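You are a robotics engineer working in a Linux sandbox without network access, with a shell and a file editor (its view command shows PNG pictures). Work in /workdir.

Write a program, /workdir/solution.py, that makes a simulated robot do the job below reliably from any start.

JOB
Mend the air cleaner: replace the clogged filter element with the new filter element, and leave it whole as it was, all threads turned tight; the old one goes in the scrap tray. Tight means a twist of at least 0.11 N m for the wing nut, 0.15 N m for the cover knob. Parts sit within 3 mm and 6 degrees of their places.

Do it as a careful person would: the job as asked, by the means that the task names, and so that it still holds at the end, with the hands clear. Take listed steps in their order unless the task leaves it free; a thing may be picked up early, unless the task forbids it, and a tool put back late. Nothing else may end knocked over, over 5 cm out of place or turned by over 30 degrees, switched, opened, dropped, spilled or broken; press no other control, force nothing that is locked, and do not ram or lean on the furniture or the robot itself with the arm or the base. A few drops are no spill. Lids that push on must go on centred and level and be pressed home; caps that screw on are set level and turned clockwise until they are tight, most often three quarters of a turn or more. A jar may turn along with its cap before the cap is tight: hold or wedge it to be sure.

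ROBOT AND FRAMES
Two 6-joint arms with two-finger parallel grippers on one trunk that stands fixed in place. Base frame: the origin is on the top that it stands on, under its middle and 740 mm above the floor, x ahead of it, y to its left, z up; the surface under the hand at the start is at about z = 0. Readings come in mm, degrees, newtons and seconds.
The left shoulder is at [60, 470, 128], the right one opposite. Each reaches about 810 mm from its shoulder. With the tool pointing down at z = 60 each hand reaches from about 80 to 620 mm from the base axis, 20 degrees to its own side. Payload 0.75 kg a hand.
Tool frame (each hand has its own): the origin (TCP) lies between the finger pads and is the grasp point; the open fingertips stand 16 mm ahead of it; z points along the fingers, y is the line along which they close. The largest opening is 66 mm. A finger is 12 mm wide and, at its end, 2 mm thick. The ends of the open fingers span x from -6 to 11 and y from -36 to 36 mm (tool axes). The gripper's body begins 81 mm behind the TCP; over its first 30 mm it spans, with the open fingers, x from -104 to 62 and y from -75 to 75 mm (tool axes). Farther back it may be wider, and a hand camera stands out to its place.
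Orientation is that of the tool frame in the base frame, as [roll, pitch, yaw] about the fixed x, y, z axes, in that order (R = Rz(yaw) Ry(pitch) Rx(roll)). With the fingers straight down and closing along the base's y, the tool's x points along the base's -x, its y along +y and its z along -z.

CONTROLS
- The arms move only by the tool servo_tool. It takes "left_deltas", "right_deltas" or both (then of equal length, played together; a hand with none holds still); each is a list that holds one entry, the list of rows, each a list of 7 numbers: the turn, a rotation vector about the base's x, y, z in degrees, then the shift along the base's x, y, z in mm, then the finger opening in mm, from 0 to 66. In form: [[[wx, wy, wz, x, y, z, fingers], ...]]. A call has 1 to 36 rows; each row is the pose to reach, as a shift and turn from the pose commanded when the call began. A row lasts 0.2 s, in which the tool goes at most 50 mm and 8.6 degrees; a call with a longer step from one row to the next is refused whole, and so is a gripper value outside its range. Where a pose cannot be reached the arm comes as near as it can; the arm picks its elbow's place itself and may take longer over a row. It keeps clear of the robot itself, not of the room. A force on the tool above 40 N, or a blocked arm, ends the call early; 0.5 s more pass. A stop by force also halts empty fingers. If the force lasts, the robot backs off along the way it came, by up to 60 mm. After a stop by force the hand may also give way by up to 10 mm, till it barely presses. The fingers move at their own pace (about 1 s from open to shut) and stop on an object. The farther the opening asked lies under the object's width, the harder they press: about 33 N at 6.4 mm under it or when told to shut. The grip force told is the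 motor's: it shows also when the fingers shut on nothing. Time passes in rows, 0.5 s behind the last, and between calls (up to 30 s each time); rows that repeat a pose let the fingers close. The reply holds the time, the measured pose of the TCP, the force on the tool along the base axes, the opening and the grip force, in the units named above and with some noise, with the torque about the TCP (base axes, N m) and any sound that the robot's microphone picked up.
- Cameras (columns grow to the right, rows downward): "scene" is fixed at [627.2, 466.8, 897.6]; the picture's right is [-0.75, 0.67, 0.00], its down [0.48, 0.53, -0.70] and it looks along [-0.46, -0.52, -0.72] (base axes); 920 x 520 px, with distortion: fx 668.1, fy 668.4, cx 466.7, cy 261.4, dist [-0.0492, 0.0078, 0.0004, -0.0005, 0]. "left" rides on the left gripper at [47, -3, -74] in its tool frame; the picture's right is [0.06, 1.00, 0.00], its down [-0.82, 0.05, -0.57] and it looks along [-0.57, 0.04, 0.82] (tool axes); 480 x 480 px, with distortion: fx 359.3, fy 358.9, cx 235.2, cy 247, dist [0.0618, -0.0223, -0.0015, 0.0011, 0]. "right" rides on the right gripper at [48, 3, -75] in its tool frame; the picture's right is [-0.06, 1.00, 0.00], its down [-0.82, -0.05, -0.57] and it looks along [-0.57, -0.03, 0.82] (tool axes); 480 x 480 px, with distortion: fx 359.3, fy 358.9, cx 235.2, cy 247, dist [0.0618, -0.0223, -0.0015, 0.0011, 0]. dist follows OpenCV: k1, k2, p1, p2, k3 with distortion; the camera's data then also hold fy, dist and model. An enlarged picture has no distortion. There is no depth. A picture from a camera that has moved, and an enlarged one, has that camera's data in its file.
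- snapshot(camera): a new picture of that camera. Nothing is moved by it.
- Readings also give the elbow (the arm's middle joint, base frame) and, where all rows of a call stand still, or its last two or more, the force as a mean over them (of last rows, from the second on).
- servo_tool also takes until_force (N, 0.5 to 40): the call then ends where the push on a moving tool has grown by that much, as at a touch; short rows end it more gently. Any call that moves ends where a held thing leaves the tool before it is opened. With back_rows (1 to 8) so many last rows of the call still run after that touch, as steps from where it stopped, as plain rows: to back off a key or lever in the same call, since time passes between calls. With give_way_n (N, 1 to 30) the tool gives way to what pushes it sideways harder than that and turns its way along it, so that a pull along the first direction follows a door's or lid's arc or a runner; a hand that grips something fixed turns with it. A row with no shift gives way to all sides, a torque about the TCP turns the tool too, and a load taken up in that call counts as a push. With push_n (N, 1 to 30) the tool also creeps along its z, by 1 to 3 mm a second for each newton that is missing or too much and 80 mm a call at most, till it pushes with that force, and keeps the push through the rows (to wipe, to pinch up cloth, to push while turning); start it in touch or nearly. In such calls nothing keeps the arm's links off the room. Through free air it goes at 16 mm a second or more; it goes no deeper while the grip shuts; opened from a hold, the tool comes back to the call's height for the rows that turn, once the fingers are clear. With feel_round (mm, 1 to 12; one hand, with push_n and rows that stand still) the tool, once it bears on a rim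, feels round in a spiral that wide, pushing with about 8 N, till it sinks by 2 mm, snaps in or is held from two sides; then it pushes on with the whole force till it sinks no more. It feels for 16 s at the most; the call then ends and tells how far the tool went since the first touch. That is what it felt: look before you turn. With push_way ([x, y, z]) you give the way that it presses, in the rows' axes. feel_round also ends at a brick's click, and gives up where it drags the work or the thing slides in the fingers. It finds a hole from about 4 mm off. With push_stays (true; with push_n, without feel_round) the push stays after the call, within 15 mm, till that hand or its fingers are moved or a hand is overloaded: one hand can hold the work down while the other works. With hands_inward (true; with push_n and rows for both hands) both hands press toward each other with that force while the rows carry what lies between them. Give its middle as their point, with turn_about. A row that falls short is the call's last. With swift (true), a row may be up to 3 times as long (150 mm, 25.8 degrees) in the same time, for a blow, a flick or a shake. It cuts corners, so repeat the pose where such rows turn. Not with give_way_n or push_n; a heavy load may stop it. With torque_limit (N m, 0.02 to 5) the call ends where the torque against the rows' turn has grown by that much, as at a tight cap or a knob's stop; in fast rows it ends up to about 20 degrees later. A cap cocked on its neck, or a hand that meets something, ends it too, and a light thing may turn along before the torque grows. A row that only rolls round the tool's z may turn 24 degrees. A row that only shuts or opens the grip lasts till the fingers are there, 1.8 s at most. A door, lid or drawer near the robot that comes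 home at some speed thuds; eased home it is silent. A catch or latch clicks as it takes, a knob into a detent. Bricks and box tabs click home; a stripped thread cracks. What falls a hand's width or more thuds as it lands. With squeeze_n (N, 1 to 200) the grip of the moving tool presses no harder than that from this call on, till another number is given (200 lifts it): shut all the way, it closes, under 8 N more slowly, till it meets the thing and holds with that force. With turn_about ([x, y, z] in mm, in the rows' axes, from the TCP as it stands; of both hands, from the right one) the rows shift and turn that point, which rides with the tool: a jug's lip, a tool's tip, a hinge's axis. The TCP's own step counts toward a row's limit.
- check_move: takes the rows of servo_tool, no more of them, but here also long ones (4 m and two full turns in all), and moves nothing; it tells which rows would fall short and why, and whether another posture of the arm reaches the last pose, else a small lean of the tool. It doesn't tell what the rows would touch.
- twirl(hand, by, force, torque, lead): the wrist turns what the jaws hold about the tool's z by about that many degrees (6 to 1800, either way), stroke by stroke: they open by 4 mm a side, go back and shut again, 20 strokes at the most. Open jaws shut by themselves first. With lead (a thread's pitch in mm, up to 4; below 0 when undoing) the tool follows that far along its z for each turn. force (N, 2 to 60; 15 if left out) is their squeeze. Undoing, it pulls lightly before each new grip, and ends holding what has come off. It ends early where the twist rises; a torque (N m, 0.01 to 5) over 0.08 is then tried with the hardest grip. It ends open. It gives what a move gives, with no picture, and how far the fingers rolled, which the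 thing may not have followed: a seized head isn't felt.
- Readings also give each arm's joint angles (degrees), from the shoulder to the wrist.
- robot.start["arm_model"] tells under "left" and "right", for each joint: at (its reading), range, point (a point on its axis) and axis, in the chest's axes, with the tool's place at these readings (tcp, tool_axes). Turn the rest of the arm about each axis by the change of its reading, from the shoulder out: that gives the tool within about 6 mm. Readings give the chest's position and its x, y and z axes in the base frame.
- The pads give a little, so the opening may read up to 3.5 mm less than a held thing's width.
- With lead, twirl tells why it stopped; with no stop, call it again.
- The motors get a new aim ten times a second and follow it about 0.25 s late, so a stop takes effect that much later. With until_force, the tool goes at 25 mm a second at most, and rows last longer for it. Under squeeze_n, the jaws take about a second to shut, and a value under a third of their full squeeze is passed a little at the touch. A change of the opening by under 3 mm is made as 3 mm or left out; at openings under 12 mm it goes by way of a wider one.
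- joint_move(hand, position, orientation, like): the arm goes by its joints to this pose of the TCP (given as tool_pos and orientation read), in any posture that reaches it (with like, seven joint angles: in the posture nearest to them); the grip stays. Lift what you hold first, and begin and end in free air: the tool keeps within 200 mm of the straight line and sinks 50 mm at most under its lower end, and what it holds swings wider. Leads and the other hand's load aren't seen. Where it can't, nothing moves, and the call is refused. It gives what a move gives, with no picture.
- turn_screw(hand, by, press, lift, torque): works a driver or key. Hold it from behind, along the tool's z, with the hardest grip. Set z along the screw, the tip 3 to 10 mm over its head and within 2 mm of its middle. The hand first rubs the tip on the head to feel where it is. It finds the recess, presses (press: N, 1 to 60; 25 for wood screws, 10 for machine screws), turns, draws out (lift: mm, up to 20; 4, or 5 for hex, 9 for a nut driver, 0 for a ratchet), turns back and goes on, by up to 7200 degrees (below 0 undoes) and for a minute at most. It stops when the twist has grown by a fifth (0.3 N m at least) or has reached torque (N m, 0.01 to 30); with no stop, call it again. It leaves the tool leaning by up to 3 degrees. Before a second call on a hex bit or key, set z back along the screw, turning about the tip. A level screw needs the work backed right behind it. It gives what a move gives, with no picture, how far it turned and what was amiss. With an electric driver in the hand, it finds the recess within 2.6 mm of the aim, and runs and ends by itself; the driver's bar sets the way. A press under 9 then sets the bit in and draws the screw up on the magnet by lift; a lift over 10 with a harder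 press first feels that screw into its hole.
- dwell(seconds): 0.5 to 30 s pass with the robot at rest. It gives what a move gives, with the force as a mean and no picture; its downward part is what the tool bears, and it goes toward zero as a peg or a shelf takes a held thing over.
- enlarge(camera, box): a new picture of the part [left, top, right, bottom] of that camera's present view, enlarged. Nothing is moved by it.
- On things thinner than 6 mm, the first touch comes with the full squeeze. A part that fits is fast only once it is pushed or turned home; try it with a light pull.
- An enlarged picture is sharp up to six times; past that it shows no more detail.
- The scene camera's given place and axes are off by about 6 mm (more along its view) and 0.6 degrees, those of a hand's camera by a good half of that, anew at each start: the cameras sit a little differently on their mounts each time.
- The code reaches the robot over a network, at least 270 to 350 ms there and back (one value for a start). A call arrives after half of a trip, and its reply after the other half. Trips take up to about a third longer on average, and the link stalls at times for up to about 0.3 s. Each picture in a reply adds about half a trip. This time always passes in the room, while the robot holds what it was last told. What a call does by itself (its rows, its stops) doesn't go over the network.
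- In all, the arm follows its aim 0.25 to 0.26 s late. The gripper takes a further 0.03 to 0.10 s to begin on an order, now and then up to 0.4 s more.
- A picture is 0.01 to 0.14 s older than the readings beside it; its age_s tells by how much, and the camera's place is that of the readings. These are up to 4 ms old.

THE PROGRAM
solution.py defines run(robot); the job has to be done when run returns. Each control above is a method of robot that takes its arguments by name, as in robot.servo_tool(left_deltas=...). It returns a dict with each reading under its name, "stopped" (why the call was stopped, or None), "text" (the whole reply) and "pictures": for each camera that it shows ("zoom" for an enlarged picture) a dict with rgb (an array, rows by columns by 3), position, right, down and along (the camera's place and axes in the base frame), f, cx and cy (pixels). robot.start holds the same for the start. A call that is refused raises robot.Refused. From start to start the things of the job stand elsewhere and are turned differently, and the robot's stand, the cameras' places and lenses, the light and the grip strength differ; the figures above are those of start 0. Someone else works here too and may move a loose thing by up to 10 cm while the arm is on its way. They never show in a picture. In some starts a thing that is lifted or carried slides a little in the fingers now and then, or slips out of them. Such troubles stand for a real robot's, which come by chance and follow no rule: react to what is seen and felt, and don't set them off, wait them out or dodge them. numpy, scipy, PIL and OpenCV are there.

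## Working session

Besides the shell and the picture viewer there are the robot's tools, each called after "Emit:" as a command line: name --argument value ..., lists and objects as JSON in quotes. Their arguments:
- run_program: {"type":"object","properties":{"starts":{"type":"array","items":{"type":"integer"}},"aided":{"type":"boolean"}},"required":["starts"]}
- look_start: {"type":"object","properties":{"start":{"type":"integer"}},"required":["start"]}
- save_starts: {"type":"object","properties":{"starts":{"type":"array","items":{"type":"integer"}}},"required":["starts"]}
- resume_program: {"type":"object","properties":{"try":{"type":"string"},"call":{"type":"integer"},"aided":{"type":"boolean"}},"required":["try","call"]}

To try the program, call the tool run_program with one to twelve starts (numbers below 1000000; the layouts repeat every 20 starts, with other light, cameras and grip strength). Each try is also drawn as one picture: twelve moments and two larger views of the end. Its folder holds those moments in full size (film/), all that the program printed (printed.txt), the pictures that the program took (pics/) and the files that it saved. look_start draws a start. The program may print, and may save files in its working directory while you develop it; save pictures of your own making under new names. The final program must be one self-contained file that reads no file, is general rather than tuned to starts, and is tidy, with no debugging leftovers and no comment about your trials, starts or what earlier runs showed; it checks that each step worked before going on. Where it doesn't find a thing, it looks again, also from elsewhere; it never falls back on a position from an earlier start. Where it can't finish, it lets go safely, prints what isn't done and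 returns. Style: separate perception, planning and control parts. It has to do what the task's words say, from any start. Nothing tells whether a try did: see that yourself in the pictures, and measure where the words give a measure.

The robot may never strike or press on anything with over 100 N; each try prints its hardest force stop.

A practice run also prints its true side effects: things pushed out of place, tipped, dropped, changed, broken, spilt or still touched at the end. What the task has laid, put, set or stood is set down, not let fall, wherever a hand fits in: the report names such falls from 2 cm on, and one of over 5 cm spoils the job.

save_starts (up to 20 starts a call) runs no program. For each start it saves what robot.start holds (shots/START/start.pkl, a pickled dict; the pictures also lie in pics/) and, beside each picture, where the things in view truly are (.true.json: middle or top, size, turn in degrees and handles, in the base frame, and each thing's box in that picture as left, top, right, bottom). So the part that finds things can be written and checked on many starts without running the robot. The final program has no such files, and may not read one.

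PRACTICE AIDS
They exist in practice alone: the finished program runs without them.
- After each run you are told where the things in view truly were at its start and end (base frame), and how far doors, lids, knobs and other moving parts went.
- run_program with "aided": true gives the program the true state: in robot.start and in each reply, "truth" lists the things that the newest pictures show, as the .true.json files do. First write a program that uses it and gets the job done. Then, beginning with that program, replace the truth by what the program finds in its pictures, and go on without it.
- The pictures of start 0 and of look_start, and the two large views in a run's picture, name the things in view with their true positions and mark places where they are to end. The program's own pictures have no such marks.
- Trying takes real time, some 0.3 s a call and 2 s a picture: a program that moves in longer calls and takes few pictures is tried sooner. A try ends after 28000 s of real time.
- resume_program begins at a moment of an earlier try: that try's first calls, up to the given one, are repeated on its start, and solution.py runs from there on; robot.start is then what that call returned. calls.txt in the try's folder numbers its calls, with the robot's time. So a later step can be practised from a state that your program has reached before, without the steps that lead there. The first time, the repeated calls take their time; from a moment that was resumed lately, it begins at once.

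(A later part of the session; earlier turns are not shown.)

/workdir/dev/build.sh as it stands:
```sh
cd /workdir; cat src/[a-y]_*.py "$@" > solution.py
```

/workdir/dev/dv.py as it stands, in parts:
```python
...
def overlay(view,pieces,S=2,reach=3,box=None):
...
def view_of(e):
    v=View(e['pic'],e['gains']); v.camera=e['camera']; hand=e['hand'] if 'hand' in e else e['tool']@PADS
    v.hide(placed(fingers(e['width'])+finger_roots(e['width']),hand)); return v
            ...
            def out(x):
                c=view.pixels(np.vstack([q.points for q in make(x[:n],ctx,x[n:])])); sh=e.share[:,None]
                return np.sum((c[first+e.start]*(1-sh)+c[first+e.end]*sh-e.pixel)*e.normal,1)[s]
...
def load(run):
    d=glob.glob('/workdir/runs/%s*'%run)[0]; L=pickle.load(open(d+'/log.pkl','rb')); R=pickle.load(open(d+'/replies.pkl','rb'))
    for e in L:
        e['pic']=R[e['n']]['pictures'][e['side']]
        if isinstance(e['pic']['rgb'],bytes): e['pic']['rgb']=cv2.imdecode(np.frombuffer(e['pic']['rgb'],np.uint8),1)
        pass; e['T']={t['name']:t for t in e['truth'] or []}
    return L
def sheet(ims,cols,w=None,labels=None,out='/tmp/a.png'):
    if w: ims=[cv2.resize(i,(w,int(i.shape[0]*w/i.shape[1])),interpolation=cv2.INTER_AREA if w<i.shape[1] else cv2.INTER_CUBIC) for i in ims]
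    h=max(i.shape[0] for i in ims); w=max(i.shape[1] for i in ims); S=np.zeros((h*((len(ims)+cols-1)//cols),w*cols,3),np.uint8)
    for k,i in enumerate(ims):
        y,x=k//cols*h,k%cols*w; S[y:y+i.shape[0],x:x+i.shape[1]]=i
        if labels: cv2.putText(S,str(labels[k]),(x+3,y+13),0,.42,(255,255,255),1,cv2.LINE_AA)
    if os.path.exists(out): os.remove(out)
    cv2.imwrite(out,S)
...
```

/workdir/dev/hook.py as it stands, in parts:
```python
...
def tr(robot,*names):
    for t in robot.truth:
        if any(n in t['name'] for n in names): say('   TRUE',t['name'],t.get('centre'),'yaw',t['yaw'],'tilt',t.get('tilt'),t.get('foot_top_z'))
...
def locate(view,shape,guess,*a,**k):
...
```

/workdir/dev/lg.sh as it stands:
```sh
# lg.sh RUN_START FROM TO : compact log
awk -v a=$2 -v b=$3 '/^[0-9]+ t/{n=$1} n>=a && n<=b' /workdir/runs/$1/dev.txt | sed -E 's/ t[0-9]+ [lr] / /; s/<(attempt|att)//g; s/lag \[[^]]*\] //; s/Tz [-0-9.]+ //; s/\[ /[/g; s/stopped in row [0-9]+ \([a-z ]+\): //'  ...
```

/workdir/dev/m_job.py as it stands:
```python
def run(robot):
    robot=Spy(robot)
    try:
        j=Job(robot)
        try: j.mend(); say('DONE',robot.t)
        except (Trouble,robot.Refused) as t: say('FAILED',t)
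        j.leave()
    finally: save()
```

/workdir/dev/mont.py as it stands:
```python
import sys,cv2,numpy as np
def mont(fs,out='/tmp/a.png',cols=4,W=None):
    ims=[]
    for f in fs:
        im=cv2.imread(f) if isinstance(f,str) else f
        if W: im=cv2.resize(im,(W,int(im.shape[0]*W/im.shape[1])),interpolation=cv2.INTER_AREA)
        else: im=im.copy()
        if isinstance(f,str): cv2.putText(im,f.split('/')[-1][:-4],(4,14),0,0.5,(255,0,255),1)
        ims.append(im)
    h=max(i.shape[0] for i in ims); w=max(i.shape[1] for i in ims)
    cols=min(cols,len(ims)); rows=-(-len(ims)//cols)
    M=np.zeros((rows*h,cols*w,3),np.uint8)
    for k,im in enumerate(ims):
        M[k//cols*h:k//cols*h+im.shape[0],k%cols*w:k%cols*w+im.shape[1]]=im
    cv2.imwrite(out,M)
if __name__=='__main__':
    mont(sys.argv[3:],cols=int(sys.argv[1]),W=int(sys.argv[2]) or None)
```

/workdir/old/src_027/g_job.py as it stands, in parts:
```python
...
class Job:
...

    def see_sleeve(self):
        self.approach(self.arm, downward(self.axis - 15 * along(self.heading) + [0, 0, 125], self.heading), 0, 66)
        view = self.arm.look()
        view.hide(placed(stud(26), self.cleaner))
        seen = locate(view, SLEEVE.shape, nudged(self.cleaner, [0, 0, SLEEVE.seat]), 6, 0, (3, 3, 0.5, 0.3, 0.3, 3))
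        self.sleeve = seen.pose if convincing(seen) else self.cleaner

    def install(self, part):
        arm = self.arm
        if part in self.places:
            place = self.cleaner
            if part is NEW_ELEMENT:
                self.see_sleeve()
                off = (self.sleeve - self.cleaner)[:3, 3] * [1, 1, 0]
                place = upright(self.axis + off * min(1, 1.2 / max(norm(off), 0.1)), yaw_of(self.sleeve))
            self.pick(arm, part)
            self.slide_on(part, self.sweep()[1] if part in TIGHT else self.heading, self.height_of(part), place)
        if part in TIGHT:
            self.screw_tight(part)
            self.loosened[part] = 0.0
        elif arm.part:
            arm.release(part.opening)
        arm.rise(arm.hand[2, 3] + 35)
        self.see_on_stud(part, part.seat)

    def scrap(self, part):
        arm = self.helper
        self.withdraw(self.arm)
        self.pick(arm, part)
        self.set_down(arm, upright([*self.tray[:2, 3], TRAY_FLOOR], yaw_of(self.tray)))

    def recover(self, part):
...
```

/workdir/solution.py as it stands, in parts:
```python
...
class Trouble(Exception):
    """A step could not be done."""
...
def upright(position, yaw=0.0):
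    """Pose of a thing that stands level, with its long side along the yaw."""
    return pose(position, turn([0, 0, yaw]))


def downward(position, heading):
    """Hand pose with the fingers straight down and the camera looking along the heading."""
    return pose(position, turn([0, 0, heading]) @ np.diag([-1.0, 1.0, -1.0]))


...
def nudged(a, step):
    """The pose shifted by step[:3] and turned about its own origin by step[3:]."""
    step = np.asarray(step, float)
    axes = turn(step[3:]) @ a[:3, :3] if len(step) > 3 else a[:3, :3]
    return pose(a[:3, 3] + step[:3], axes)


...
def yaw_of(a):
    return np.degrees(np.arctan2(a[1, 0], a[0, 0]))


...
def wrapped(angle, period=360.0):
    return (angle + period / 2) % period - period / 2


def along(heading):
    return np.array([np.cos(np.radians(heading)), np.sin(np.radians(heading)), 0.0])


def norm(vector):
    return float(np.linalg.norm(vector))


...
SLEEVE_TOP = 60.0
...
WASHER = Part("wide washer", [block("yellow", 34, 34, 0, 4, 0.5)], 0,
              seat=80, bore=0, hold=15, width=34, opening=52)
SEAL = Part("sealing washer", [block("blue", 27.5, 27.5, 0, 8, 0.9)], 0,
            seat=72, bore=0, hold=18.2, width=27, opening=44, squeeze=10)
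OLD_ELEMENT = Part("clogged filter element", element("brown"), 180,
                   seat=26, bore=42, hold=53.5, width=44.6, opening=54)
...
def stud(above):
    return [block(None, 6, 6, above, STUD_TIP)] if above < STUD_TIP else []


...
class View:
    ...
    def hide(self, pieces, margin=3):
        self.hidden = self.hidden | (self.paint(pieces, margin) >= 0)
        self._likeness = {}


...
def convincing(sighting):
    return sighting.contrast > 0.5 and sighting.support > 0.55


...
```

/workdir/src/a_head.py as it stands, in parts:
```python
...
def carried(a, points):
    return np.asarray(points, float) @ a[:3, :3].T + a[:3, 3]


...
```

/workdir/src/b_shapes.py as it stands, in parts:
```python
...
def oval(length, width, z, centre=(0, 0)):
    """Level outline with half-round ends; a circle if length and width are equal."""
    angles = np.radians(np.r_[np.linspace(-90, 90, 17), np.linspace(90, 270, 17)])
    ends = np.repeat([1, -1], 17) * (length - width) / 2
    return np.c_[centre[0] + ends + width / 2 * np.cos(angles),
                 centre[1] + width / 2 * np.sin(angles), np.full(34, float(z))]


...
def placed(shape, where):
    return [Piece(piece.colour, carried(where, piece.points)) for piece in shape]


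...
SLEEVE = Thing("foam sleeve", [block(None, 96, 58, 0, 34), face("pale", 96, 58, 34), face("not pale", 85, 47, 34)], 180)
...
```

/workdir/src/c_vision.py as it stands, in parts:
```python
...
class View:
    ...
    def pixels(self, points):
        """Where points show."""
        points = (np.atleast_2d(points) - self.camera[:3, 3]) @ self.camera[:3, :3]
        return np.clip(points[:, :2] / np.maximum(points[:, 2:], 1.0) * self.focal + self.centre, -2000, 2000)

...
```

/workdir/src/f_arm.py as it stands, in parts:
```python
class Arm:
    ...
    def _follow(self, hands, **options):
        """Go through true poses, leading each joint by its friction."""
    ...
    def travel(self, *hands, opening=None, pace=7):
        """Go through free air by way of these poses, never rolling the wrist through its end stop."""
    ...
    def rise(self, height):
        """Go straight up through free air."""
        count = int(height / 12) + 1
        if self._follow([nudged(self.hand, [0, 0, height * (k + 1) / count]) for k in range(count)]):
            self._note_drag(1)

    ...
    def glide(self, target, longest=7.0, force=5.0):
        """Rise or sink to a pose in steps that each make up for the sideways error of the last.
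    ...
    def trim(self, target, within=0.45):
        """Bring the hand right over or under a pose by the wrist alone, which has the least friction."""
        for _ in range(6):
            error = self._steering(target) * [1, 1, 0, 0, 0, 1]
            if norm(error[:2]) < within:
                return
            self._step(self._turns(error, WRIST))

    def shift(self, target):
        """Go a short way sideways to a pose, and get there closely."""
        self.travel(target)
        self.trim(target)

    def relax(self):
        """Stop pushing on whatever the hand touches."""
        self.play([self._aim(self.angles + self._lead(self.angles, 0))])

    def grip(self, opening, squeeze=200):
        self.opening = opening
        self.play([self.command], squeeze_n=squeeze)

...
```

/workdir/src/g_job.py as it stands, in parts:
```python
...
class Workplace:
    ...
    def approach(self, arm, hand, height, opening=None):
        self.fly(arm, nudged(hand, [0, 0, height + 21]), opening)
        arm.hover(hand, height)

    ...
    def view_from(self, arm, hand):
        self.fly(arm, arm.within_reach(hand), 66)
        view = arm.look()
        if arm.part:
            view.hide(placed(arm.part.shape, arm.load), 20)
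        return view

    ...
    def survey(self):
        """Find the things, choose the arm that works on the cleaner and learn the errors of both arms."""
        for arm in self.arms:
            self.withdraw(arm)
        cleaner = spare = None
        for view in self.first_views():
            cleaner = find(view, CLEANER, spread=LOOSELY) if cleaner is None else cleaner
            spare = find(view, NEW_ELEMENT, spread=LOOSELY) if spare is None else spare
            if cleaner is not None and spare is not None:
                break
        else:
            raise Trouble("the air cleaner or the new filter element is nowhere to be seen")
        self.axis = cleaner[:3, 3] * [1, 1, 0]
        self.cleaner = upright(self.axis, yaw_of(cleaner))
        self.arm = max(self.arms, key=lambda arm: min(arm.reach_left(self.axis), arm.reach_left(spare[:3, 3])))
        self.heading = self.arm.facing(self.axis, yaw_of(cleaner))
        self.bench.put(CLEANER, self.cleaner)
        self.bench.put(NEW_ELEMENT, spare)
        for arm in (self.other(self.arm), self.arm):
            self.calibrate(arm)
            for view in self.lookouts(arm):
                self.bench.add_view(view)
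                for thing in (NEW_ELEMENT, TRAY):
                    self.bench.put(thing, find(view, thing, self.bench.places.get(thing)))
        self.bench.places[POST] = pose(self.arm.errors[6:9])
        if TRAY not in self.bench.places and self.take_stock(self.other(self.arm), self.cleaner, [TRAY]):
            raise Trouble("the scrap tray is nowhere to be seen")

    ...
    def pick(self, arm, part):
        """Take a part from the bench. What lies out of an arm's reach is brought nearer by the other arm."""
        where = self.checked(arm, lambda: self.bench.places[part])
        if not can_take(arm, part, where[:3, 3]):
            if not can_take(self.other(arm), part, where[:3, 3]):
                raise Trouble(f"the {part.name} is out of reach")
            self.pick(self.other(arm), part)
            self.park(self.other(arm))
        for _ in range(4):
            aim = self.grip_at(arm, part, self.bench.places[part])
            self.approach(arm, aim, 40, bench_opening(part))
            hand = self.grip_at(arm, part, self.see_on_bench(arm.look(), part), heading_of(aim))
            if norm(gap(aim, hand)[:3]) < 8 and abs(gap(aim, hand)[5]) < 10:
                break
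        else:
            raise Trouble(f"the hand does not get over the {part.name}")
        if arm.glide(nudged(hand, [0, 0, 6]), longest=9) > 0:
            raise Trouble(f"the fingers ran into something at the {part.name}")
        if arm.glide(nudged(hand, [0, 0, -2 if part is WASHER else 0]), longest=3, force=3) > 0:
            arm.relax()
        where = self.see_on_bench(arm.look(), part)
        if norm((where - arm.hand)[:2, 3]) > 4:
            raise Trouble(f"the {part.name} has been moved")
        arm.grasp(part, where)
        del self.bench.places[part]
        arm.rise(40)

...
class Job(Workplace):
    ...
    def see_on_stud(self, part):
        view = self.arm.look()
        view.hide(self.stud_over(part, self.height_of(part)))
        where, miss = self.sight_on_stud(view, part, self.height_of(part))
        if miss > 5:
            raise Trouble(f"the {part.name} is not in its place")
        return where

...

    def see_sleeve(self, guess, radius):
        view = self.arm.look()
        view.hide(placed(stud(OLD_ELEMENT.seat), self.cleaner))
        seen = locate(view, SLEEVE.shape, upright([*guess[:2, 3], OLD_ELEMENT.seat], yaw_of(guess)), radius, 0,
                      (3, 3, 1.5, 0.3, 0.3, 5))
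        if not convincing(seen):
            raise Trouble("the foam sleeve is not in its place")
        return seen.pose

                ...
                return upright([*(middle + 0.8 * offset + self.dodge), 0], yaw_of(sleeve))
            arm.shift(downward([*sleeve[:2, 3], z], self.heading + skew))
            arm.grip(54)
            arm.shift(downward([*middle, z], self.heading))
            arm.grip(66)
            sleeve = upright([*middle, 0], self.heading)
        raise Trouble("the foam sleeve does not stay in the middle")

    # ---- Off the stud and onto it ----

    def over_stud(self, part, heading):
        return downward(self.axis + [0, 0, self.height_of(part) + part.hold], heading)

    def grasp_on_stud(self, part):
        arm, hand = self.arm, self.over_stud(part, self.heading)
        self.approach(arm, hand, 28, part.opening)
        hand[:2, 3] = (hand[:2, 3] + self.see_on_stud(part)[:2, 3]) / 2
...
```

```bash
cd /workdir/dev && cat > t_sl2.py <<'EOF'
from dv import *
ims=[];lab=[]
for run in sys.argv[1:]:
    L=load(run)
    for e in [e for e in L if 'see_sleeve' in e['by']][1:2]:
        v=view_of(e); n,g,p,*_=e['seen'][0]
        ims.append(overlay(v,placed(SLEEVE.shape,p),S=1)); lab.append(run)
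sheet(ims,3,w=430,labels=lab)
EOF
python t_sl2.py 035_start4 035_start12 035_start16; cd ..; grep -B7 -A3 -m1 'stopped on its way' runs/035_start15/dev.txt | sed -E 's/ t[0-9]+ [lr] / /; s/<(attempt|att)//g' | cut -c1-260;  grep -B7 -A2 -m1 'missed the sealing' runs/035_start4/dev.txt | sed -E 's/ t[0-9]+ [lr] / /; s/<(attempt|att)//g' | cut -c1-200
```

```text
549 trim<shift<centre_sleeve [238.9 72.5 67.9] h-91 tl0.2 lag [-1.4 -0.6 -0.4] F [ 0 1 -3] Tz 0.08 w 65.6  
550 trim<shift<centre_sleeve [239.1 71.4 68.5] h-91 tl0.5 lag [-1.2 -0.5 0. ] F [ 2 -1 -2] Tz -0.04 w 65.6  
551 trim<shift<centre_sleeve [238.6 71.2 68.6] h-91 tl0.5 lag [-1.2 -0.3 0.3] F [ 1 -3 -2] Tz -0.09 w 65.6  
552 trim<shift<centre_sleeve [238.9 72.2 68.6] h-91 tl0.3 lag [-1.1 -0.4 0.4] F [ 1 -2 -1] Tz 0.01 w 65.6  
553 trim<shift<centre_sleeve [238.8 72.3 68.7] h-91 tl0.2 lag [-1.1 -0.3 0.3] F [ 3 -7 -1] Tz -0.07 w 65.6  
554 grip<centre_sleeve<install [238.7 72.4 68.8] h-91 tl0.3 lag [-1. -0.4 0.4] F [ 3 -5 0] Tz -0.02 w 54.1  
555 travel<shift<centre_sleeve [238.6 72.1 68.7] h-90 tl0.2 lag [-0.3 -0. 0. ] F [ 0 -1 -1] Tz 0.01 w 53.9 stopped in row 1 (left hand): the held thing left the tool; the commanded pose is now the measured one 
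!!! TROUBLE travel<shift<centre_sleeve<install the left hand was stopped on its way
556 travel<fly<view_from [290.8 243.3 226.2] h-46 tl1.4 lag [-1. 0.9 0.2] F [ 7 -7 3] Tz 0.02 w 65.9  
557 ANCHOR moved [-2.5 3.1 -4.4 0.6 0.9 0.4] adrift False lag [-0.28 -0.93 -0.06 0.12 0.07 -0.1 ]
SEE clogged filter element find<take_stock c0.83 s0.92 v0.87 [359.4 -1.8 0.6] moved [ 6.4 -17.1 0.6 -0.2 -0. 0.4] ERR [0.3 1.1 0.6] yaw 0.7 tilt 0.2/0
456 glide<grasp_on_stud<remove [179.3 20.8 108.5] h-90 tl0.5 lag [-0.3 -0. -0.1] F [ 0 -1 5] Tz 0.01 w 44.0  
457 glide<grasp_on_stud<remove [179.3 20.9 102.9] h-90 tl0.5 lag [-0.3 -0.1 -0.2] F [ 0 -3 5] Tz -0.05 w 44.0  
458 glide<grasp_on_stud<remove [178.1 20.4 97.2] h-90 tl1.1 lag [-0.1 -0.4 0.3] F [ 1 -2 6] Tz 0.02 w 44.0  
459 glide<grasp_on_stud<remove [179.1 20.9 93.2] h-90 tl1.0 lag [-0.1 -0.2 -0.1] F [ 1 -2 4] Tz -0.02 w 44.0  
460 glide<grasp_on_stud<remove [178.8 20.5 89.4] h-89 tl0.9 lag [-0.3 -0. -0.1] F [0 0 2] Tz 0.01 w 44.0  
SEE sealing washer sight_on_stud<see_on_stud c0.90 s0.95 v0.90 [178.1 21.8 72. ] moved [-1.1 1.7 -0. -0.1 0.1 -0.1] ERR [-1.1 1.8 -0. ] yaw 0.0 tilt 0.1/0
462 grip<grasp<grasp_on_stud [181.7 21.4 88. ] h-89 tl1.2 lag [-0.4 -0.2 0. ] F [ 2 -5 7] Tz -0.02 w 32.0  
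!!! TROUBLE grasp<grasp_on_stud<remove the fingers missed the sealing washer
463 relax<release<free_hand [181.7 21.5 88. ] h-89 tl1.1 lag [-1.1 -0.4 -0.1] F [ 2 -10 4] Tz 0.02 w 31.8  
464 grip<release<free_hand [182.4 20.9 87.5] h-89 tl1.2 lag [-1.1 -0.6 0.4] F [ 3 -11 1] Tz -0.04 w 47.8  
```

View /tmp/a.png

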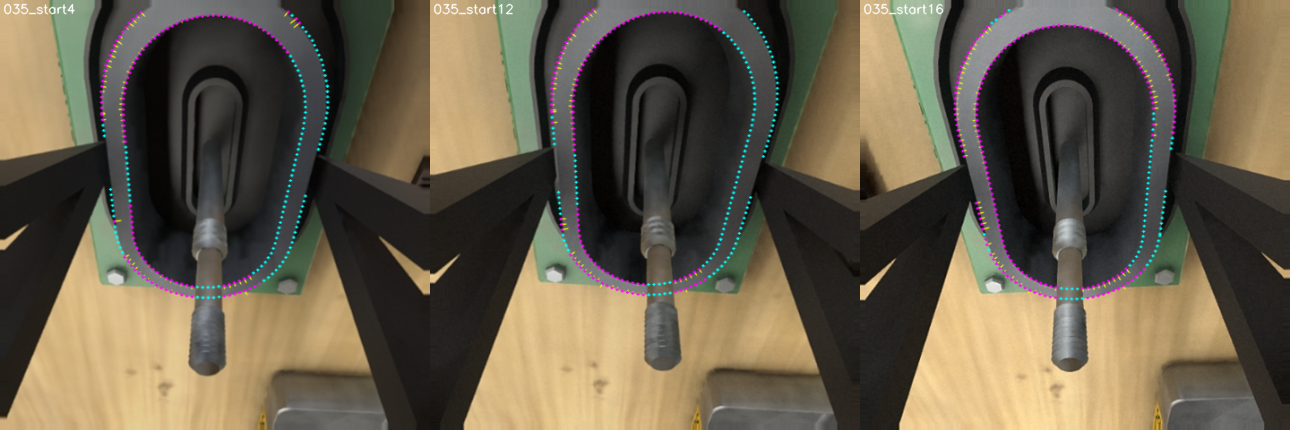

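```bash
cd /workdir/dev && cat > t_sl3.py <<'EOF'
from dv import *
for run in sys.argv[1:]:
    L=load(run); s=run
    for e in [e for e in L if 'see_sleeve' in e['by']][0:2]:
        v=view_of(e); n,g,p,*_=e['seen'][0]
        for l,w in ((80,42),(90.5,52.5),(100,62)):
            pts=np.vstack([oval(l,w,34)]+[[[x,y*w/2,34] for x in np.linspace(-19,19,10) for y in (-1,1)]])
            px=np.round(v.pixels(carried(p,pts))).astype(int); ok=np.all((px>=0)&(px<480),1); px=px[ok]; px=px[~v.hidden[px[:,1],px[:,0]]]
            b=v.rgb[px[:,1],px[:,0],2]; s+=' %3d-%3d-%3d'%tuple(np.percentile(b,[10,50,90]))
        s+=' |'
    print(s)
EOF
python t_sl3.py 035_start4 035_start12 035_start16 035_start5 035_start9 035_start10 035_start11 035_start15
```

```text
035_start4  20- 47- 64 117-129-135  20- 64-107 |  22- 34- 56  65- 86-124   9- 66-132 |
035_start12  19- 46- 63 110-129-135  19- 66-102 |  19- 35- 51  59- 84-124  16- 60-127 |
035_start16  25- 52- 67 132-138-144  19- 78-120 |  27- 43- 62  76-105-146  15- 85-139 |
035_start5  21- 51- 65 134-140-147  23- 90-113 |  23- 37- 53  67- 97-134  16- 77-146 |
035_start9  19- 46- 74 124-132-139  18- 68-109 |  17- 36- 67  80- 94-123  12- 72-130 |
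035_start10  23- 49- 63 115-135-144  19- 81-124 |  23- 40- 57  65- 97-134   9- 67-141 |
035_start11  24- 52- 66 131-140-143  30- 82-119 |  29- 40- 55  66- 97-135  22- 92-139 |
035_start15  22- 48- 74 115-134-141  17- 65-102 |  21- 40- 65  71- 98-132  14- 65-129 |
```

```bash
cd /workdir && python - <<'EOF'
def sub(path, old, new, count=1):
    s=open(path).read()
    assert s.count(old)>=1, (path, old)
    if count==1: assert s.count(old)==1, (path, old, s.count(old))
    open(path,'w').write(s.replace(old,new))
s=open('src/g_job.py').read()
a=s.index('    def see_sleeve(self, guess, radius):'); b=s.index('    # ---- Off the stud and onto it ----')
s=s[:a]+'''    def see_sleeve(self):
        for back, z in ((15, 125), (35, 145), (50, 170)):
            view = self.view_from(self.arm, downward(self.axis - back * along(self.heading) + [0, 0, z], self.heading))
            view.hide(placed(stud(OLD_ELEMENT.seat), self.cleaner))
            seen = locate(view, SLEEVE.shape, nudged(self.cleaner, [0, 0, OLD_ELEMENT.seat]), 16, 30,
                          (3, 3, 0.5, 0.3, 0.3, 5))
            if convincing(seen):
                return seen.pose
        raise Trouble("the foam sleeve is not in its place")

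    def centre_sleeve(self):
        """Slide the loose sleeve to the middle if it is off. Returns the place for the element that goes into it."""
        arm, z = self.arm, SLEEVE_TOP + 5
        middle = np.mean([self.homes.get(part, self.cleaner)[:2, 3] for part in (WASHER, SEAL, OLD_ELEMENT)], axis=0)
        for allowed in (1.2, 1.2, 1.4, 1.6, 2.0, 2.5):
            sleeve = self.see_sleeve()
            offset, skew = sleeve[:2, 3] - middle, wrapped(yaw_of(sleeve) - self.heading, 180)
            if norm(offset) < allowed and abs(skew) < 2.5:
                return upright([*(middle + 0.8 * offset + self.dodge), 0], yaw_of(sleeve))
            hand = downward([*sleeve[:2, 3], z], self.heading + skew)
            self.approach(arm, hand, 20, 66)
            if arm.glide(hand, longest=5) > 3:
                raise Trouble("the fingers ran into something at the foam sleeve")
            arm.trim(hand)
            arm.grip(53)
            arm.shift(downward([*middle, z], self.heading))
            arm.grip(66)
            arm.rise(40)
        raise Trouble("the foam sleeve does not stay in the middle")

'''+s[b:]
open('src/g_job.py','w').write(s)
sub('src/f_arm.py','''        self.travel(target)
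        self.trim(target)
''','''        for _ in range(2):
            if self._follow([target]):
                break
        self.trim(target)
''')
sub('src/g_job.py','''            raise Trouble(f"the fingers ran into something at the {part.name}")
        where = self.see_on_stud(part)
''','''            raise Trouble(f"the fingers ran into something at the {part.name}")
        arm.relax()
        where = self.see_on_stud(part)
''')
EOF
sh dev/build.sh dev/hook.py dev/m_job.py; python -c "import ast;ast.parse(open('solution.py').read())"
awk '/=== STEP install new/{f=1} /=== STEP install seal/{f=0} f' runs/035_start15/dev.txt | grep -E 'slide_on|sleeve|TROUBLE' | grep -vE 'travel<fly|ANCHOR|hover|glide<centre|trim<shift' | sed -E 's/ t[0-9]+ [lr] / /; s/<(attempt|att|install)//g; s/lag \[[^]]*\] //; s/Tz [-0-9.]+ //; s/\[ /[/g; s/new filter element//; s/c0.* v[0-9.]+ //' | cut -c1-140 | head -n 64
```

```text
SEE foam sleeve see_sleeve<centre_sleeve [238. 72.7 25.9] moved [-0.4 2.8 -0.1 0. 0. 0.1] ERR [0.6 0.8 -0.1] yaw 0.1 tilt 0.0/0
SEE foam sleeve see_sleeve<centre_sleeve [238.4 72.5 24.8] moved [0.4 -0.2 -1.2 -0.2 -0.2 -0.5] ERR [1. 0.6 -1.2] yaw -0.4 tilt 0.2/0
548 travel<shift<centre_sleeve [237.5 72.6 67.3] h-91 tl0.1 F [-1 0 -6] w 65.6  
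554 grip<centre_sleeve [238.7 72.4 68.8] h-91 tl0.3 F [3 -5 0] w 54.1  
555 travel<shift<centre_sleeve [238.6 72.1 68.7] h-90 tl0.2 F [0 -1 -1] w 53.9 stopped in row 1 (left hand): the held thing left the tool; t
!!! TROUBLE travel<shift<centre_sleeve the left hand was stopped on its way
SEE foam sleeve see_sleeve<centre_sleeve [238.2 72.2 26. ] moved [-0.3 2.3 -0. 0. 0. 0.2] ERR [0.7 1.3 -0. ] yaw 0.2 tilt 0.0/0
SEE foam sleeve see_sleeve<centre_sleeve [238.2 72. 25. ] moved [0.1 -0.2 -1. -0.3 -0.1 -0.6] ERR [0.8 1.2 -1. ] yaw -0.3 tilt 0.3/0
581 rise<centre_sleeve [238.4 72.1 117.4] h-90 tl0.3 F [1 0 -7] w 65.9  
SEE  see_held<slide_on [237.4 71.9 87.4] moved [0.1 1.6 -0.2 -0.5 -0. 0.1] ERR [-0. 1.2 -0.6] yaw -0.3 tilt 0.4/1
SEE  see_held<slide_on [237.4 72.1 87.5] moved [0.1 1.8 -0.2 -0.2 -0. 0.1] ERR [-0. 1.3 -0.5] yaw -0.3 tilt 0.1/1
604 glide<slide_on [238.9 70.3 134.2] h-91 tl0.5 F [1 1 3] w 44.5  
605 glide<slide_on [239.4 68.9 131.1] h-91 tl0.5 F [2 -1 4] w 44.5  
606 trim<slide_on [238. 70.1 131.1] h-91 tl0.9 F [-3 6 -1] w 44.5  
607 trim<slide_on [238.1 69.8 131.1] h-91 tl0.8 F [-1 6 -1] w 44.5  
608 trim<slide_on [238.6 69.2 131. ] h-91 tl0.7 F [-2 4 -1] w 44.5  
609 trim<slide_on [239.2 67.1 130.9] h-91 tl0.1 F [1 -4 0] w 44.5  
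610 trim<slide_on [238.8 68.5 130.9] h-91 tl0.4 F [0 0 -2] w 44.5  
611 trim<slide_on [238.7 68.6 130.9] h-91 tl0.5 F [1 -2 -1] w 44.5  
612 glide<slide_on [238.7 68.5 127.7] h-91 tl0.2 F [0 -2 4] w 44.5  
613 glide<slide_on [238.9 68.1 124.6] h-91 tl0.2 F [1 -2 4] w 44.5  
614 glide<slide_on [237.9 70.2 119.2] h-91 tl0.5 F [1 -1 3] w 44.5  
615 glide<slide_on [238.7 69. 115.9] h-91 tl0.5 F [0 0 2] w 44.5  
616 glide<slide_on [238.6 68.3 112.2] h-91 tl0.2 F [1 -2 4] w 44.5  
617 glide<slide_on [238.9 68.1 109.9] h-91 tl0.1 F [0 -2 6] w 44.5  
618 glide<slide_on [238.1 69.3 106.4] h-91 tl0.2 F [2 -3 4] w 44.7  
619 glide<slide_on [238.9 68.3 104.4] h-91 tl0.1 F [1 -2 4] w 44.5  
620 glide<slide_on [238.2 69.6 100. ] h-91 tl0.2 F [0 -4 3] w 44.5  
621 glide<slide_on [238.5 69.1 99.1] h-91 tl0.1 F [0 0 10] w 44.5  
622 glide<slide_on [238.3 69.1 105.3] h-91 tl0.2 F [0 0 -6] w 44.5  
623 glide<slide_on [238.5 69. 106.6] h-91 tl0.1 F [1 -1 -6] w 44.5  
SEE  see_held<slide_on [237.7 64.6 55. ] moved [-0.1 -5.7 0.5 -7.9 0.1 0. ] ERR [0.4 1. -1.2] yaw -0.3 tilt 8.3/9
!!! TROUBLE slide_on the  catches on the foam sleeve
SEE foam sleeve see_sleeve<centre_sleeve [237.6 65.6 25.9] moved [-0.9 -4.2 -0.1 0.1 0. -0.4] ERR [0.2 0.7 -0.1] yaw -0.4 tilt 0.1/0
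SEE foam sleeve see_sleeve<centre_sleeve [237.6 65.4 24.9] moved [0. -0.2 -1.1 -0.2 -0.1 -0.3] ERR [0.2 0.6 -1.1] yaw -0.7 tilt 0.2/0
676 travel<shift<centre_sleeve [237.3 66.2 67. ] h-91 tl0.1 F [0 0 -1] w 65.5  
683 grip<centre_sleeve [237.4 66.5 67.7] h-91 tl0.1 F [0 2 -3] w 54.0  
684 travel<shift<centre_sleeve [237.3 69.2 67.9] h-91 tl0.2 F [-4 9 -3] w 54.0 stopped in row 1 (left hand): the held thing left the tool; t
!!! TROUBLE travel<shift<centre_sleeve the left hand was stopped on its way
SEE foam sleeve see_sleeve<centre_sleeve [236. 67.7 26. ] moved [-2.4 -2.2 0. 0.1 0. -0.4] ERR [0.6 0.8 0. ] yaw -0.4 tilt 0.1/0
SEE foam sleeve see_sleeve<centre_sleeve [236.6 67.8 24.9] moved [0.6 0.1 -1.1 -0.1 -0.1 -0.6] ERR [1.2 0.9 -1.1] yaw -1.0 tilt 0.2/0
710 travel<shift<centre_sleeve [237.9 67. 67.1] h-91 tl0.3 F [4 -13 -1] w 66.0  
717 grip<centre_sleeve [236. 68. 67.6] h-92 tl0.2 F [1 1 0] w 54.5  
718 travel<shift<centre_sleeve [239.2 70.2 68.5] h-90 tl0.2 F [5 -13 0] w 54.3  
724 grip<centre_sleeve [239. 71.1 68.6] h-90 tl0.1 F [0 -2 0] w 66.0  
SEE foam sleeve see_sleeve<centre_sleeve [237.9 70.9 24.9] moved [-0.9 -0.1 -1.1 -0.2 -0. 0.2] ERR [0.4 1.1 -1.1] yaw 0.2 tilt 0.2/0
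726 rise<centre_sleeve [238.3 72.2 117.8] h-90 tl0.3 F [0 0 -6] w 66.0  
SEE  see_held<slide_on [237.2 71.7 86.3] moved [-0. 1.2 -0.1 -0.1 0. 0.1] ERR [-0.2 0.9 -0.7] yaw 0.2 tilt 0.2/1
SEE  see_held<slide_on [237.2 71.8 86.3] moved [-0. 1.2 -0.1 -0. 0. 0.1] ERR [-0.2 0.9 -0.7] yaw 0.2 tilt 0.2/1
748 glide<slide_on [239.2 71.3 135. ] h-90 tl0.1 F [0 -1 3] w 44.5  
749 glide<slide_on [238.7 71.8 131. ] h-90 tl0.2 F [2 -2 4] w 44.5  
750 trim<slide_on [237.7 71.3 130.3] h-90 tl0.2 F [-1 5 -1] w 44.5  
751 trim<slide_on [237.7 71. 130.3] h-90 tl0.2 F [0 -2 1] w 44.5  
752 trim<slide_on [239.6 70.7 130.4] h-90 tl0.4 F [3 -6 3] w 44.5  
753 trim<slide_on [238.3 70.3 130.1] h-90 tl0.3 F [3 -6 1] w 44.5  
754 trim<slide_on [238.2 70.5 130. ] h-90 tl0.3 F [2 -6 0] w 44.5  
755 trim<slide_on [238.1 70.7 129.9] h-90 tl0.3 F [2 -6 0] w 44.5  
756 glide<slide_on [237.9 71.5 126.5] h-90 tl0.3 F [1 -3 3] w 44.5  
757 glide<slide_on [237.8 71.2 123. ] h-90 tl0.4 F [1 -2 4] w 44.5  
758 glide<slide_on [238.5 72. 119.7] h-90 tl0.3 F [1 -2 4] w 44.5  
759 glide<slide_on [237.7 72.1 115.8] h-90 tl0.1 F [2 -2 4] w 44.5  
760 glide<slide_on [237.6 71.6 112.6] h-90 tl0.1 F [0 -2 4] w 44.5  
761 glide<slide_on [238.5 71.2 109.7] h-90 tl0.2 F [1 -2 6] w 44.7  
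762 glide<slide_on [237.8 71. 104.1] h-90 tl0.3 F [0 -3 4] w 44.5  
```

Emit:
run_program --starts '[4,10,11,12,17,18,19,6]' --aided true

```text
start 4: the program ran to its end; ended at 1652 s after 1123 calls; force stops 0; side effects: none; picture: runs/036_start4/film.png
truly, at the start (base frame, mm): new filter element middle [121.0, 232.0, 23.0], turned 24.0 degrees; air cleaner cover middle [180.0, 20.0, 68.0], turned -90.0 degrees; cover knob middle [180.0, 20.0, 121.0], turned -90.0 degrees; scrap top [300.0, -250.0, 4.0], turned -90.0 degrees; scrap tray middle [300.0, -250.0, 15.0], turned -90.0 degrees; leaflet middle [571.0, -17.0, 133.0], turned -96.0 degrees
truly, at the end (base frame, mm): air cleaner cover middle [179.0, 20.0, 68.0], turned -90.0 degrees; cover knob middle [180.0, 20.0, 121.0], turned -92.0 degrees; clogged filter element middle [302.0, -247.0, 27.0], turned -90.0 degrees; scrap top [300.0, -250.0, 4.0], turned -90.0 degrees; scrap tray middle [300.0, -250.0, 15.0], turned -90.0 degrees

start 10: the program ran to its end; ended at 2813 s after 2089 calls; force stops 0; side effects: none; picture: runs/036_start10/film.png
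truly, at the start (base frame, mm): new filter element middle [345.0, 239.0, 23.0], turned 151.0 degrees; air cleaner cover middle [230.0, 70.0, 68.0], turned -90.0 degrees; cover knob middle [230.0, 70.0, 121.0], turned -90.0 degrees; scrap top [350.0, -200.0, 4.0], turned -90.0 degrees; scrap tray middle [350.0, -200.0, 15.0], turned -90.0 degrees; leaflet middle [598.0, 67.0, 133.0], turned -82.0 degrees
truly, at the end (base frame, mm): air cleaner cover middle [230.0, 69.0, 68.0], turned -90.0 degrees; cover knob middle [230.0, 70.0, 121.0], turned -82.0 degrees; clogged filter element middle [349.0, -199.0, 27.0], turned -90.0 degrees; scrap top [350.0, -200.0, 4.0], turned -90.0 degrees; scrap tray middle [350.0, -200.0, 15.0], turned -90.0 degrees

start 11: the program ran to its end; ended at 1534 s after 1072 calls; force stops 0; side effects: none; picture: runs/036_start11/film.png
truly, at the start (base frame, mm): new filter element middle [64.0, -262.0, 23.0], turned 171.0 degrees; air cleaner cover middle [220.0, -20.0, 68.0], turned 90.0 degrees; cover knob middle [220.0, -20.0, 121.0], turned 90.0 degrees; scrap top [100.0, 250.0, 4.0], turned 90.0 degrees; scrap tray middle [100.0, 250.0, 15.0], turned 90.0 degrees
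truly, at the end (base frame, mm): air cleaner cover middle [220.0, -20.0, 68.0], turned 90.0 degrees; cover knob middle [220.0, -20.0, 121.0], turned -115.0 degrees; clogged filter element middle [96.0, 251.0, 27.0], turned 90.0 degrees; scrap top [100.0, 250.0, 4.0], turned 90.0 degrees; scrap tray middle [100.0, 250.0, 15.0], turned 90.0 degrees

start 12: the program ran to its end; ended at 1853 s after 1302 calls; force stops 0; side effects: none; picture: runs/036_start12/film.png
truly, at the start (base frame, mm): new filter element middle [229.0, 246.0, 23.0], turned 56.0 degrees; air cleaner cover middle [230.0, 70.0, 68.0], turned -90.0 degrees; cover knob middle [230.0, 70.0, 121.0], turned -90.0 degrees; scrap top [350.0, -200.0, 4.0], turned -90.0 degrees; scrap tray middle [350.0, -200.0, 15.0], turned -90.0 degrees; leaflet middle [561.0, -10.0, 133.0], turned -87.0 degrees
truly, at the end (base frame, mm): air cleaner cover middle [229.0, 70.0, 68.0], turned -90.0 degrees; cover knob middle [230.0, 70.0, 121.0], turned -78.0 degrees; clogged filter element middle [349.0, -199.0, 27.0], turned -90.0 degrees; scrap top [350.0, -200.0, 4.0], turned -90.0 degrees; scrap tray middle [350.0, -200.0, 15.0], turned -90.0 degrees

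start 17: the program ran to its end; ended at 1673 s after 1172 calls; force stops 0; side effects: none; picture: runs/036_start17/film.png
truly, at the start (base frame, mm): new filter element middle [321.0, 250.0, 23.0], turned -83.0 degrees; air cleaner cover middle [130.0, 70.0, 68.0], turned -90.0 degrees; cover knob middle [130.0, 70.0, 121.0], turned -90.0 degrees; scrap top [250.0, -200.0, 4.0], turned -90.0 degrees; scrap tray middle [250.0, -200.0, 15.0], turned -90.0 degrees; leaflet middle [509.0, 27.0, 133.0], turned -94.0 degrees
truly, at the end (base frame, mm): air cleaner cover middle [131.0, 69.0, 68.0], turned -90.0 degrees; cover knob middle [130.0, 70.0, 121.0], turned -91.0 degrees; clogged filter element middle [249.0, -199.0, 27.0], turned -90.0 degrees; scrap top [250.0, -200.0, 4.0], turned -90.0 degrees; scrap tray middle [250.0, -200.0, 15.0], turned -90.0 degrees

start 18: the program ran to its end; ended at 2316 s after 1640 calls; force stops 0; side effects: none; picture: runs/036_start18/film.png
truly, at the start (base frame, mm): new filter element middle [328.0, 159.0, 23.0], turned 93.0 degrees; air cleaner cover middle [180.0, 120.0, 68.0], turned -90.0 degrees; cover knob middle [180.0, 120.0, 121.0], turned -90.0 degrees; scrap top [300.0, -150.0, 4.0], turned -90.0 degrees; scrap tray middle [300.0, -150.0, 15.0], turned -90.0 degrees; leaflet middle [551.0, 183.0, 133.0], turned -90.0 degrees
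truly, at the end (base frame, mm): air cleaner cover middle [180.0, 121.0, 68.0], turned -91.0 degrees; cover knob middle [180.0, 120.0, 121.0], turned -83.0 degrees; clogged filter element middle [301.0, -150.0, 27.0], turned -90.0 degrees; scrap top [300.0, -150.0, 4.0], turned -90.0 degrees; scrap tray middle [300.0, -150.0, 15.0], turned -90.0 degrees; leaflet middle [551.0, 183.0, 133.0], turned -90.0 degrees

start 19: the program ran to its end; ended at 2218 s after 1576 calls; force stops 1, the hardest at 40 N; side effects: none; picture: runs/036_start19/film.png
truly, at the start (base frame, mm): new filter element middle [359.0, 153.0, 23.0], turned -64.0 degrees; air cleaner cover middle [230.0, 70.0, 68.0], turned -90.0 degrees; cover knob middle [230.0, 70.0, 121.0], turned -90.0 degrees; scrap top [350.0, -200.0, 4.0], turned -90.0 degrees; scrap tray middle [350.0, -200.0, 15.0], turned -90.0 degrees; leaflet middle [603.0, 168.0, 133.0], turned -85.0 degrees
truly, at the end (base frame, mm): air cleaner cover middle [230.0, 71.0, 68.0], turned -90.0 degrees; cover knob middle [230.0, 70.0, 121.0], turned -72.0 degrees; clogged filter element middle [347.0, -200.0, 27.0], turned -90.0 degrees; scrap top [350.0, -200.0, 4.0], turned -90.0 degrees; scrap tray middle [350.0, -200.0, 15.0], turned -90.0 degrees

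start 6: the program ran to its end; ended at 1876 s after 1379 calls; force stops 0; side effects: none; picture: runs/036_start6/film.png
truly, at the start (base frame, mm): new filter element middle [338.0, 220.0, 23.0], turned 36.0 degrees; air cleaner cover middle [230.0, 70.0, 68.0], turned -90.0 degrees; cover knob middle [230.0, 70.0, 121.0], turned -90.0 degrees; scrap top [350.0, -200.0, 4.0], turned -90.0 degrees; scrap tray middle [350.0, -200.0, 15.0], turned -90.0 degrees; leaflet middle [522.0, 189.0, 133.0], turned -90.0 degrees
truly, at the end (base frame, mm): air cleaner cover middle [229.0, 70.0, 68.0], turned -91.0 degrees; cover knob middle [230.0, 70.0, 121.0], turned -75.0 degrees; clogged filter element middle [350.0, -197.0, 27.0], turned -90.0 degrees; scrap top [350.0, -200.0, 4.0], turned -90.0 degrees; scrap tray middle [350.0, -200.0, 15.0], turned -90.0 degrees; leaflet middle [522.0, 189.0, 133.0], turned -90.0 degrees
```

```bash
cd /workdir; cat > dev/tr.sh <<'EOF'
# tr.sh RUN : troubles per start
for d in /workdir/runs/$1_start*; do echo "== $(basename $d)"; awk '/^[0-9]+ t/{n=$1} /^!!! TR|^DONE|^FAILED|40 N|force/{print n, $0}' $d/dev.txt | sed -E 's/<(attempt|att|mend)//g; s/!!! TROUBLE //' | cut -c1-${2:-150} | head -n 14; done
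EOF
sh dev/tr.sh 036
```

```text
== 036_start10
657 slide_on<install the new filter element catches on the foam sleeve
752 see_on_bench<pick<install the new filter element is not where it was
813 slide_on<install the new filter element catches on the foam sleeve
924 slide_on<install the new filter element catches on the foam sleeve
1435 slide_on<install the wide washer lies askew in the fingers
2086 DONE 2808.5
== 036_start11
1069 DONE 1530.3
== 036_start12
624 slide_on<install the new filter element catches on the foam sleeve
1299 DONE 1848.3
== 036_start17
934 see_on_bench<pick<install the cover is not where it was
1169 DONE 1669.4
== 036_start18
623 slide_on<install the new filter element catches on the foam sleeve
744 slide_on<install the new filter element catches on the foam sleeve
861 slide_on<install the new filter element catches on the foam sleeve
1101 slide_on<install the wing nut lies askew in the fingers
1637 DONE 2311.8
== 036_start19
574 slide_on<install the new filter element catches on the foam sleeve
698 slide_on<install the new filter element catches on the foam sleeve
971 971 t1361 l glide<slide_on<install [217.6 61.2 111.2] h87 tl1.0 lag [-0.3 0. -0. ] F [ 2 -2 1] Tz -0.03 w 14.5 stopped in row 1 (left hand): the f
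1573 DONE 2213.2
== 036_start4
1120 DONE 1647.7
== 036_start6
241 see_on_stud<grasp_to_turn<unscrew<remove the wing nut is not in its place
287 see_on_stud<grasp_to_turn<unscrew<remove the wing nut is not in its place
294 see_on_stud<grasp_to_turn<unscrew<remove the wing nut is not in its place
301 see_on_stud<grasp_to_turn<unscrew<remove the wing nut is not in its place
1376 DONE 1871.4
```

```bash
cd /workdir && cat > dev/t_ins.py <<'EOF'
from dv import *
import re
for d in sorted(sum((glob.glob('/workdir/runs/%s_start*'%r) for r in sys.argv[1:]),[])):
    lines=open(d+'/dev.txt').read().split('\n'); on=False; cur=None; out=[]
    num=lambda s:np.array(re.findall(r'-?\d+\.?\d*',s),float)
    for l in lines:
        if l.startswith('=== STEP'): on='install new' in l
        if not on: continue
        if l.startswith('SEE foam'):
            b=re.findall(r'\[([^]]*)\]',l); cur=dict(sl=num(b[0]),slerr=num(b[2]),held=[],path=[],res='ok',new=True)
        if l.startswith('SEE new filter element see_held<slide_on'):
            b=re.findall(r'\[([^]]*)\]',l)
            if cur.pop('new',0): out.append(cur)
            cur['held'].append((num(b[0]),num(b[1]),num(b[2]) if len(b)>2 else np.zeros(3),l.split()[-1],len(cur['path']),last))
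        m=re.match(r'\d+ t\d+ . (\S+) \[([^]]*)\] h(-?\d+) tl(\S+)',l)
        if m:
            last=num(m[2]); h=float(m[3])
            if m[1].startswith(('glide<slide_on','trim<slide_on')): cur['path'].append(last); cur['h']=h
        if 'catches' in l: cur['res']='CATCH'
    for c in out:
        sg=np.sign(c['h']); first=[x for x in c['held'] if x[4]==0][-1]; off=first[0]-first[5]; P=np.array(c['path'])+off
        k=np.argmax(P[:,2]<60); rel=(P[k-1:k+2,:2]-c['sl'][:2])*sg
        after=[x for x in c['held'] if x[4]>0][0]
        print(d[-11:].ljust(11),c['res'].ljust(5),'errdiff',(first[2]-c['slerr'])[:2]*sg,'mv %.1f %s'%(first[1][1]*sg,first[3]),'along',rel[:,1].round(1),'lat',rel[:,0].round(1),'z',P[k,2].round(),'pitch %.1f'%(after[1][3]*sg),'zend %.0f'%after[0][2])
EOF
cd dev; python t_ins.py 034 035 036 | sed 's/  */ /g; s/\[ /[/g'
```

```text
/034_start1 ok errdiff [1.2 0.2] mv 0.2 0.2/1 along [1.1 1.1 1.3] lat [0.4 0.6 0.4] z 58.0 pitch -0.2 zend 25
/034_start2 ok errdiff [-0.2 -1.1] mv -0.6 0.3/1 along [0.8 0.5 1. ] lat [-0.3 0. 0.2] z 59.0 pitch 5.9 zend 53
/034_start3 ok errdiff [0.2 -0.2] mv -0.4 0.2/0 along [-1.4 -1. -1.9] lat [0.8 1.3 0.9] z 56.0 pitch -0.0 zend 61
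/034_start3 ok errdiff [0.1 -0.3] mv 0.0 0.3/1 along [-0.1 -0.7 -0.6] lat [0.3 0.4 0.2] z 57.0 pitch -0.7 zend 26
/034_start7 ok errdiff [-0. -0.5] mv 0.6 0.2/0 along [-1.5 -1.9 -1. ] lat [1.6 1.7 1.5] z 59.0 pitch -0.5 zend 26
/034_start8 ok errdiff [-0. -0.4] mv -1.0 0.3/1 along [-0.8 0.3 -0.7] lat [0.9 0.5 1.1] z 60.0 pitch -0.5 zend 26
035_start15 CATCH errdiff [0.8 -0.1] mv -1.8 0.1/1 along [1.6 2.3 2.5] lat [0.2 0.3 -0. ] z 60.0 pitch 7.9 zend 55
035_start15 ok errdiff [0.6 0.2] mv -1.2 0.2/1 along [-0.9 -0.4 -0. ] lat [1.3 1.4 0.5] z 60.0 pitch -0.3 zend 26
035_start16 ok errdiff [-0.3 -0.3] mv 0.6 0.0/0 along [-0.3 -1.5 0. ] lat [0.4 0. 0.1] z 60.0 pitch 0.3 zend 25
/035_start5 ok errdiff [-0.5 0.7] mv -0.1 0.2/1 along [-0.4 1.2 -0.7] lat [0.2 0. 0.2] z 57.0 pitch -0.1 zend 25
/035_start9 ok errdiff [-0.1 0.2] mv 0.5 0.3/0 along [-0.1 -0.1 0.6] lat [0.7 0.8 0.8] z 57.0 pitch -0.4 zend 57
036_start10 CATCH errdiff [-0. -0.5] mv -0.2 0.2/0 along [0.9 1.2 0.9] lat [-0.7 -0.6 -0.9] z 60.0 pitch -0.2 zend 55
036_start10 CATCH errdiff [0.1 -0.1] mv -1.0 0.1/1 along [1.9 1.6 1.8] lat [0.1 -0.2 -0.2] z 59.0 pitch 9.2 zend 57
036_start10 CATCH errdiff [0.2 -1.6] mv -1.0 0.1/1 along [0.4 -0.1 0.9] lat [-1.1 -1.3 -1. ] z 58.0 pitch 7.9 zend 56
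036_start10 ok errdiff [-0.5 -0.3] mv -0.8 0.1/1 along [0.2 -0.1 -0.1] lat [-1.1 -1.2 -1.2] z 57.0 pitch 0.4 zend 56
036_start11 ok errdiff [0.7 -0.3] mv 0.7 0.4/1 along [-1.1 0.1 -1.1] lat [-0.4 -0. -0.5] z 58.0 pitch 0.0 zend 25
036_start12 CATCH errdiff [0.2 0.2] mv -1.4 0.0/0 along [0.4 1.1 0.7] lat [0.5 -0.2 -0.5] z 60.0 pitch 8.3 zend 56
036_start12 ok errdiff [1.2 -0.3] mv -0.7 0.1/1 along [-0.8 -0.6 0.2] lat [-0. -0.1 -0. ] z 60.0 pitch -0.1 zend 26
036_start17 ok errdiff [0.2 -1. ] mv -0.8 0.3/0 along [-0.5 -0.3 0.7] lat [0.3 -0.2 -0.1] z 57.0 pitch -0.2 zend 82
036_start18 CATCH errdiff [0.2 0.3] mv -1.2 0.0/0 along [0.7 1.1 0.6] lat [-0.1 0.2 -0.1] z 58.0 pitch 6.1 zend 57
036_start18 CATCH errdiff [0.1 -0.2] mv -0.8 0.3/1 along [0.9 0.8 1.4] lat [0.1 0.2 -0.5] z 58.0 pitch 1.8 zend 46
036_start18 CATCH errdiff [-0.4 -1.2] mv -1.4 0.3/2 along [1.7 1.4 1.1] lat [-0.2 -0.4 -0.6] z 58.0 pitch 8.0 zend 55
036_start18 ok errdiff [0.1 -0.3] mv -1.3 0.2/1 along [-0.6 0.1 -0.4] lat [0.8 1.1 0.7] z 59.0 pitch -0.5 zend 26
036_start19 CATCH errdiff [0.4 -0.4] mv 1.5 0.3/0 along [-2.1 -1.5 -1.4] lat [-0.1 0.1 0.2] z 57.0 pitch -12.7 zend 59
036_start19 CATCH errdiff [0.4 -0.3] mv 1.1 0.7/2 along [-0.9 -1.2 -0.5] lat [0.3 0.9 0.2] z 57.0 pitch -12.6 zend 59
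036_start19 ok errdiff [0.9 -0.7] mv 1.4 0.2/0 along [-0.2 -0.2 0.3] lat [0.4 0.6 -0.1] z 57.0 pitch 0.2 zend 26
/036_start4 ok errdiff [-0.7 -1.1] mv 1.2 0.6/1 along [-1.4 -1.3 -1.4] lat [1.9 1.7 1.5] z 59.0 pitch -0.2 zend 26
/036_start6 ok errdiff [0.5 0.7] mv -1.1 0.3/1 along [0.1 0.6 -0. ] lat [1.2 1.2 0.9] z 58.0 pitch -1.1 zend 26
```

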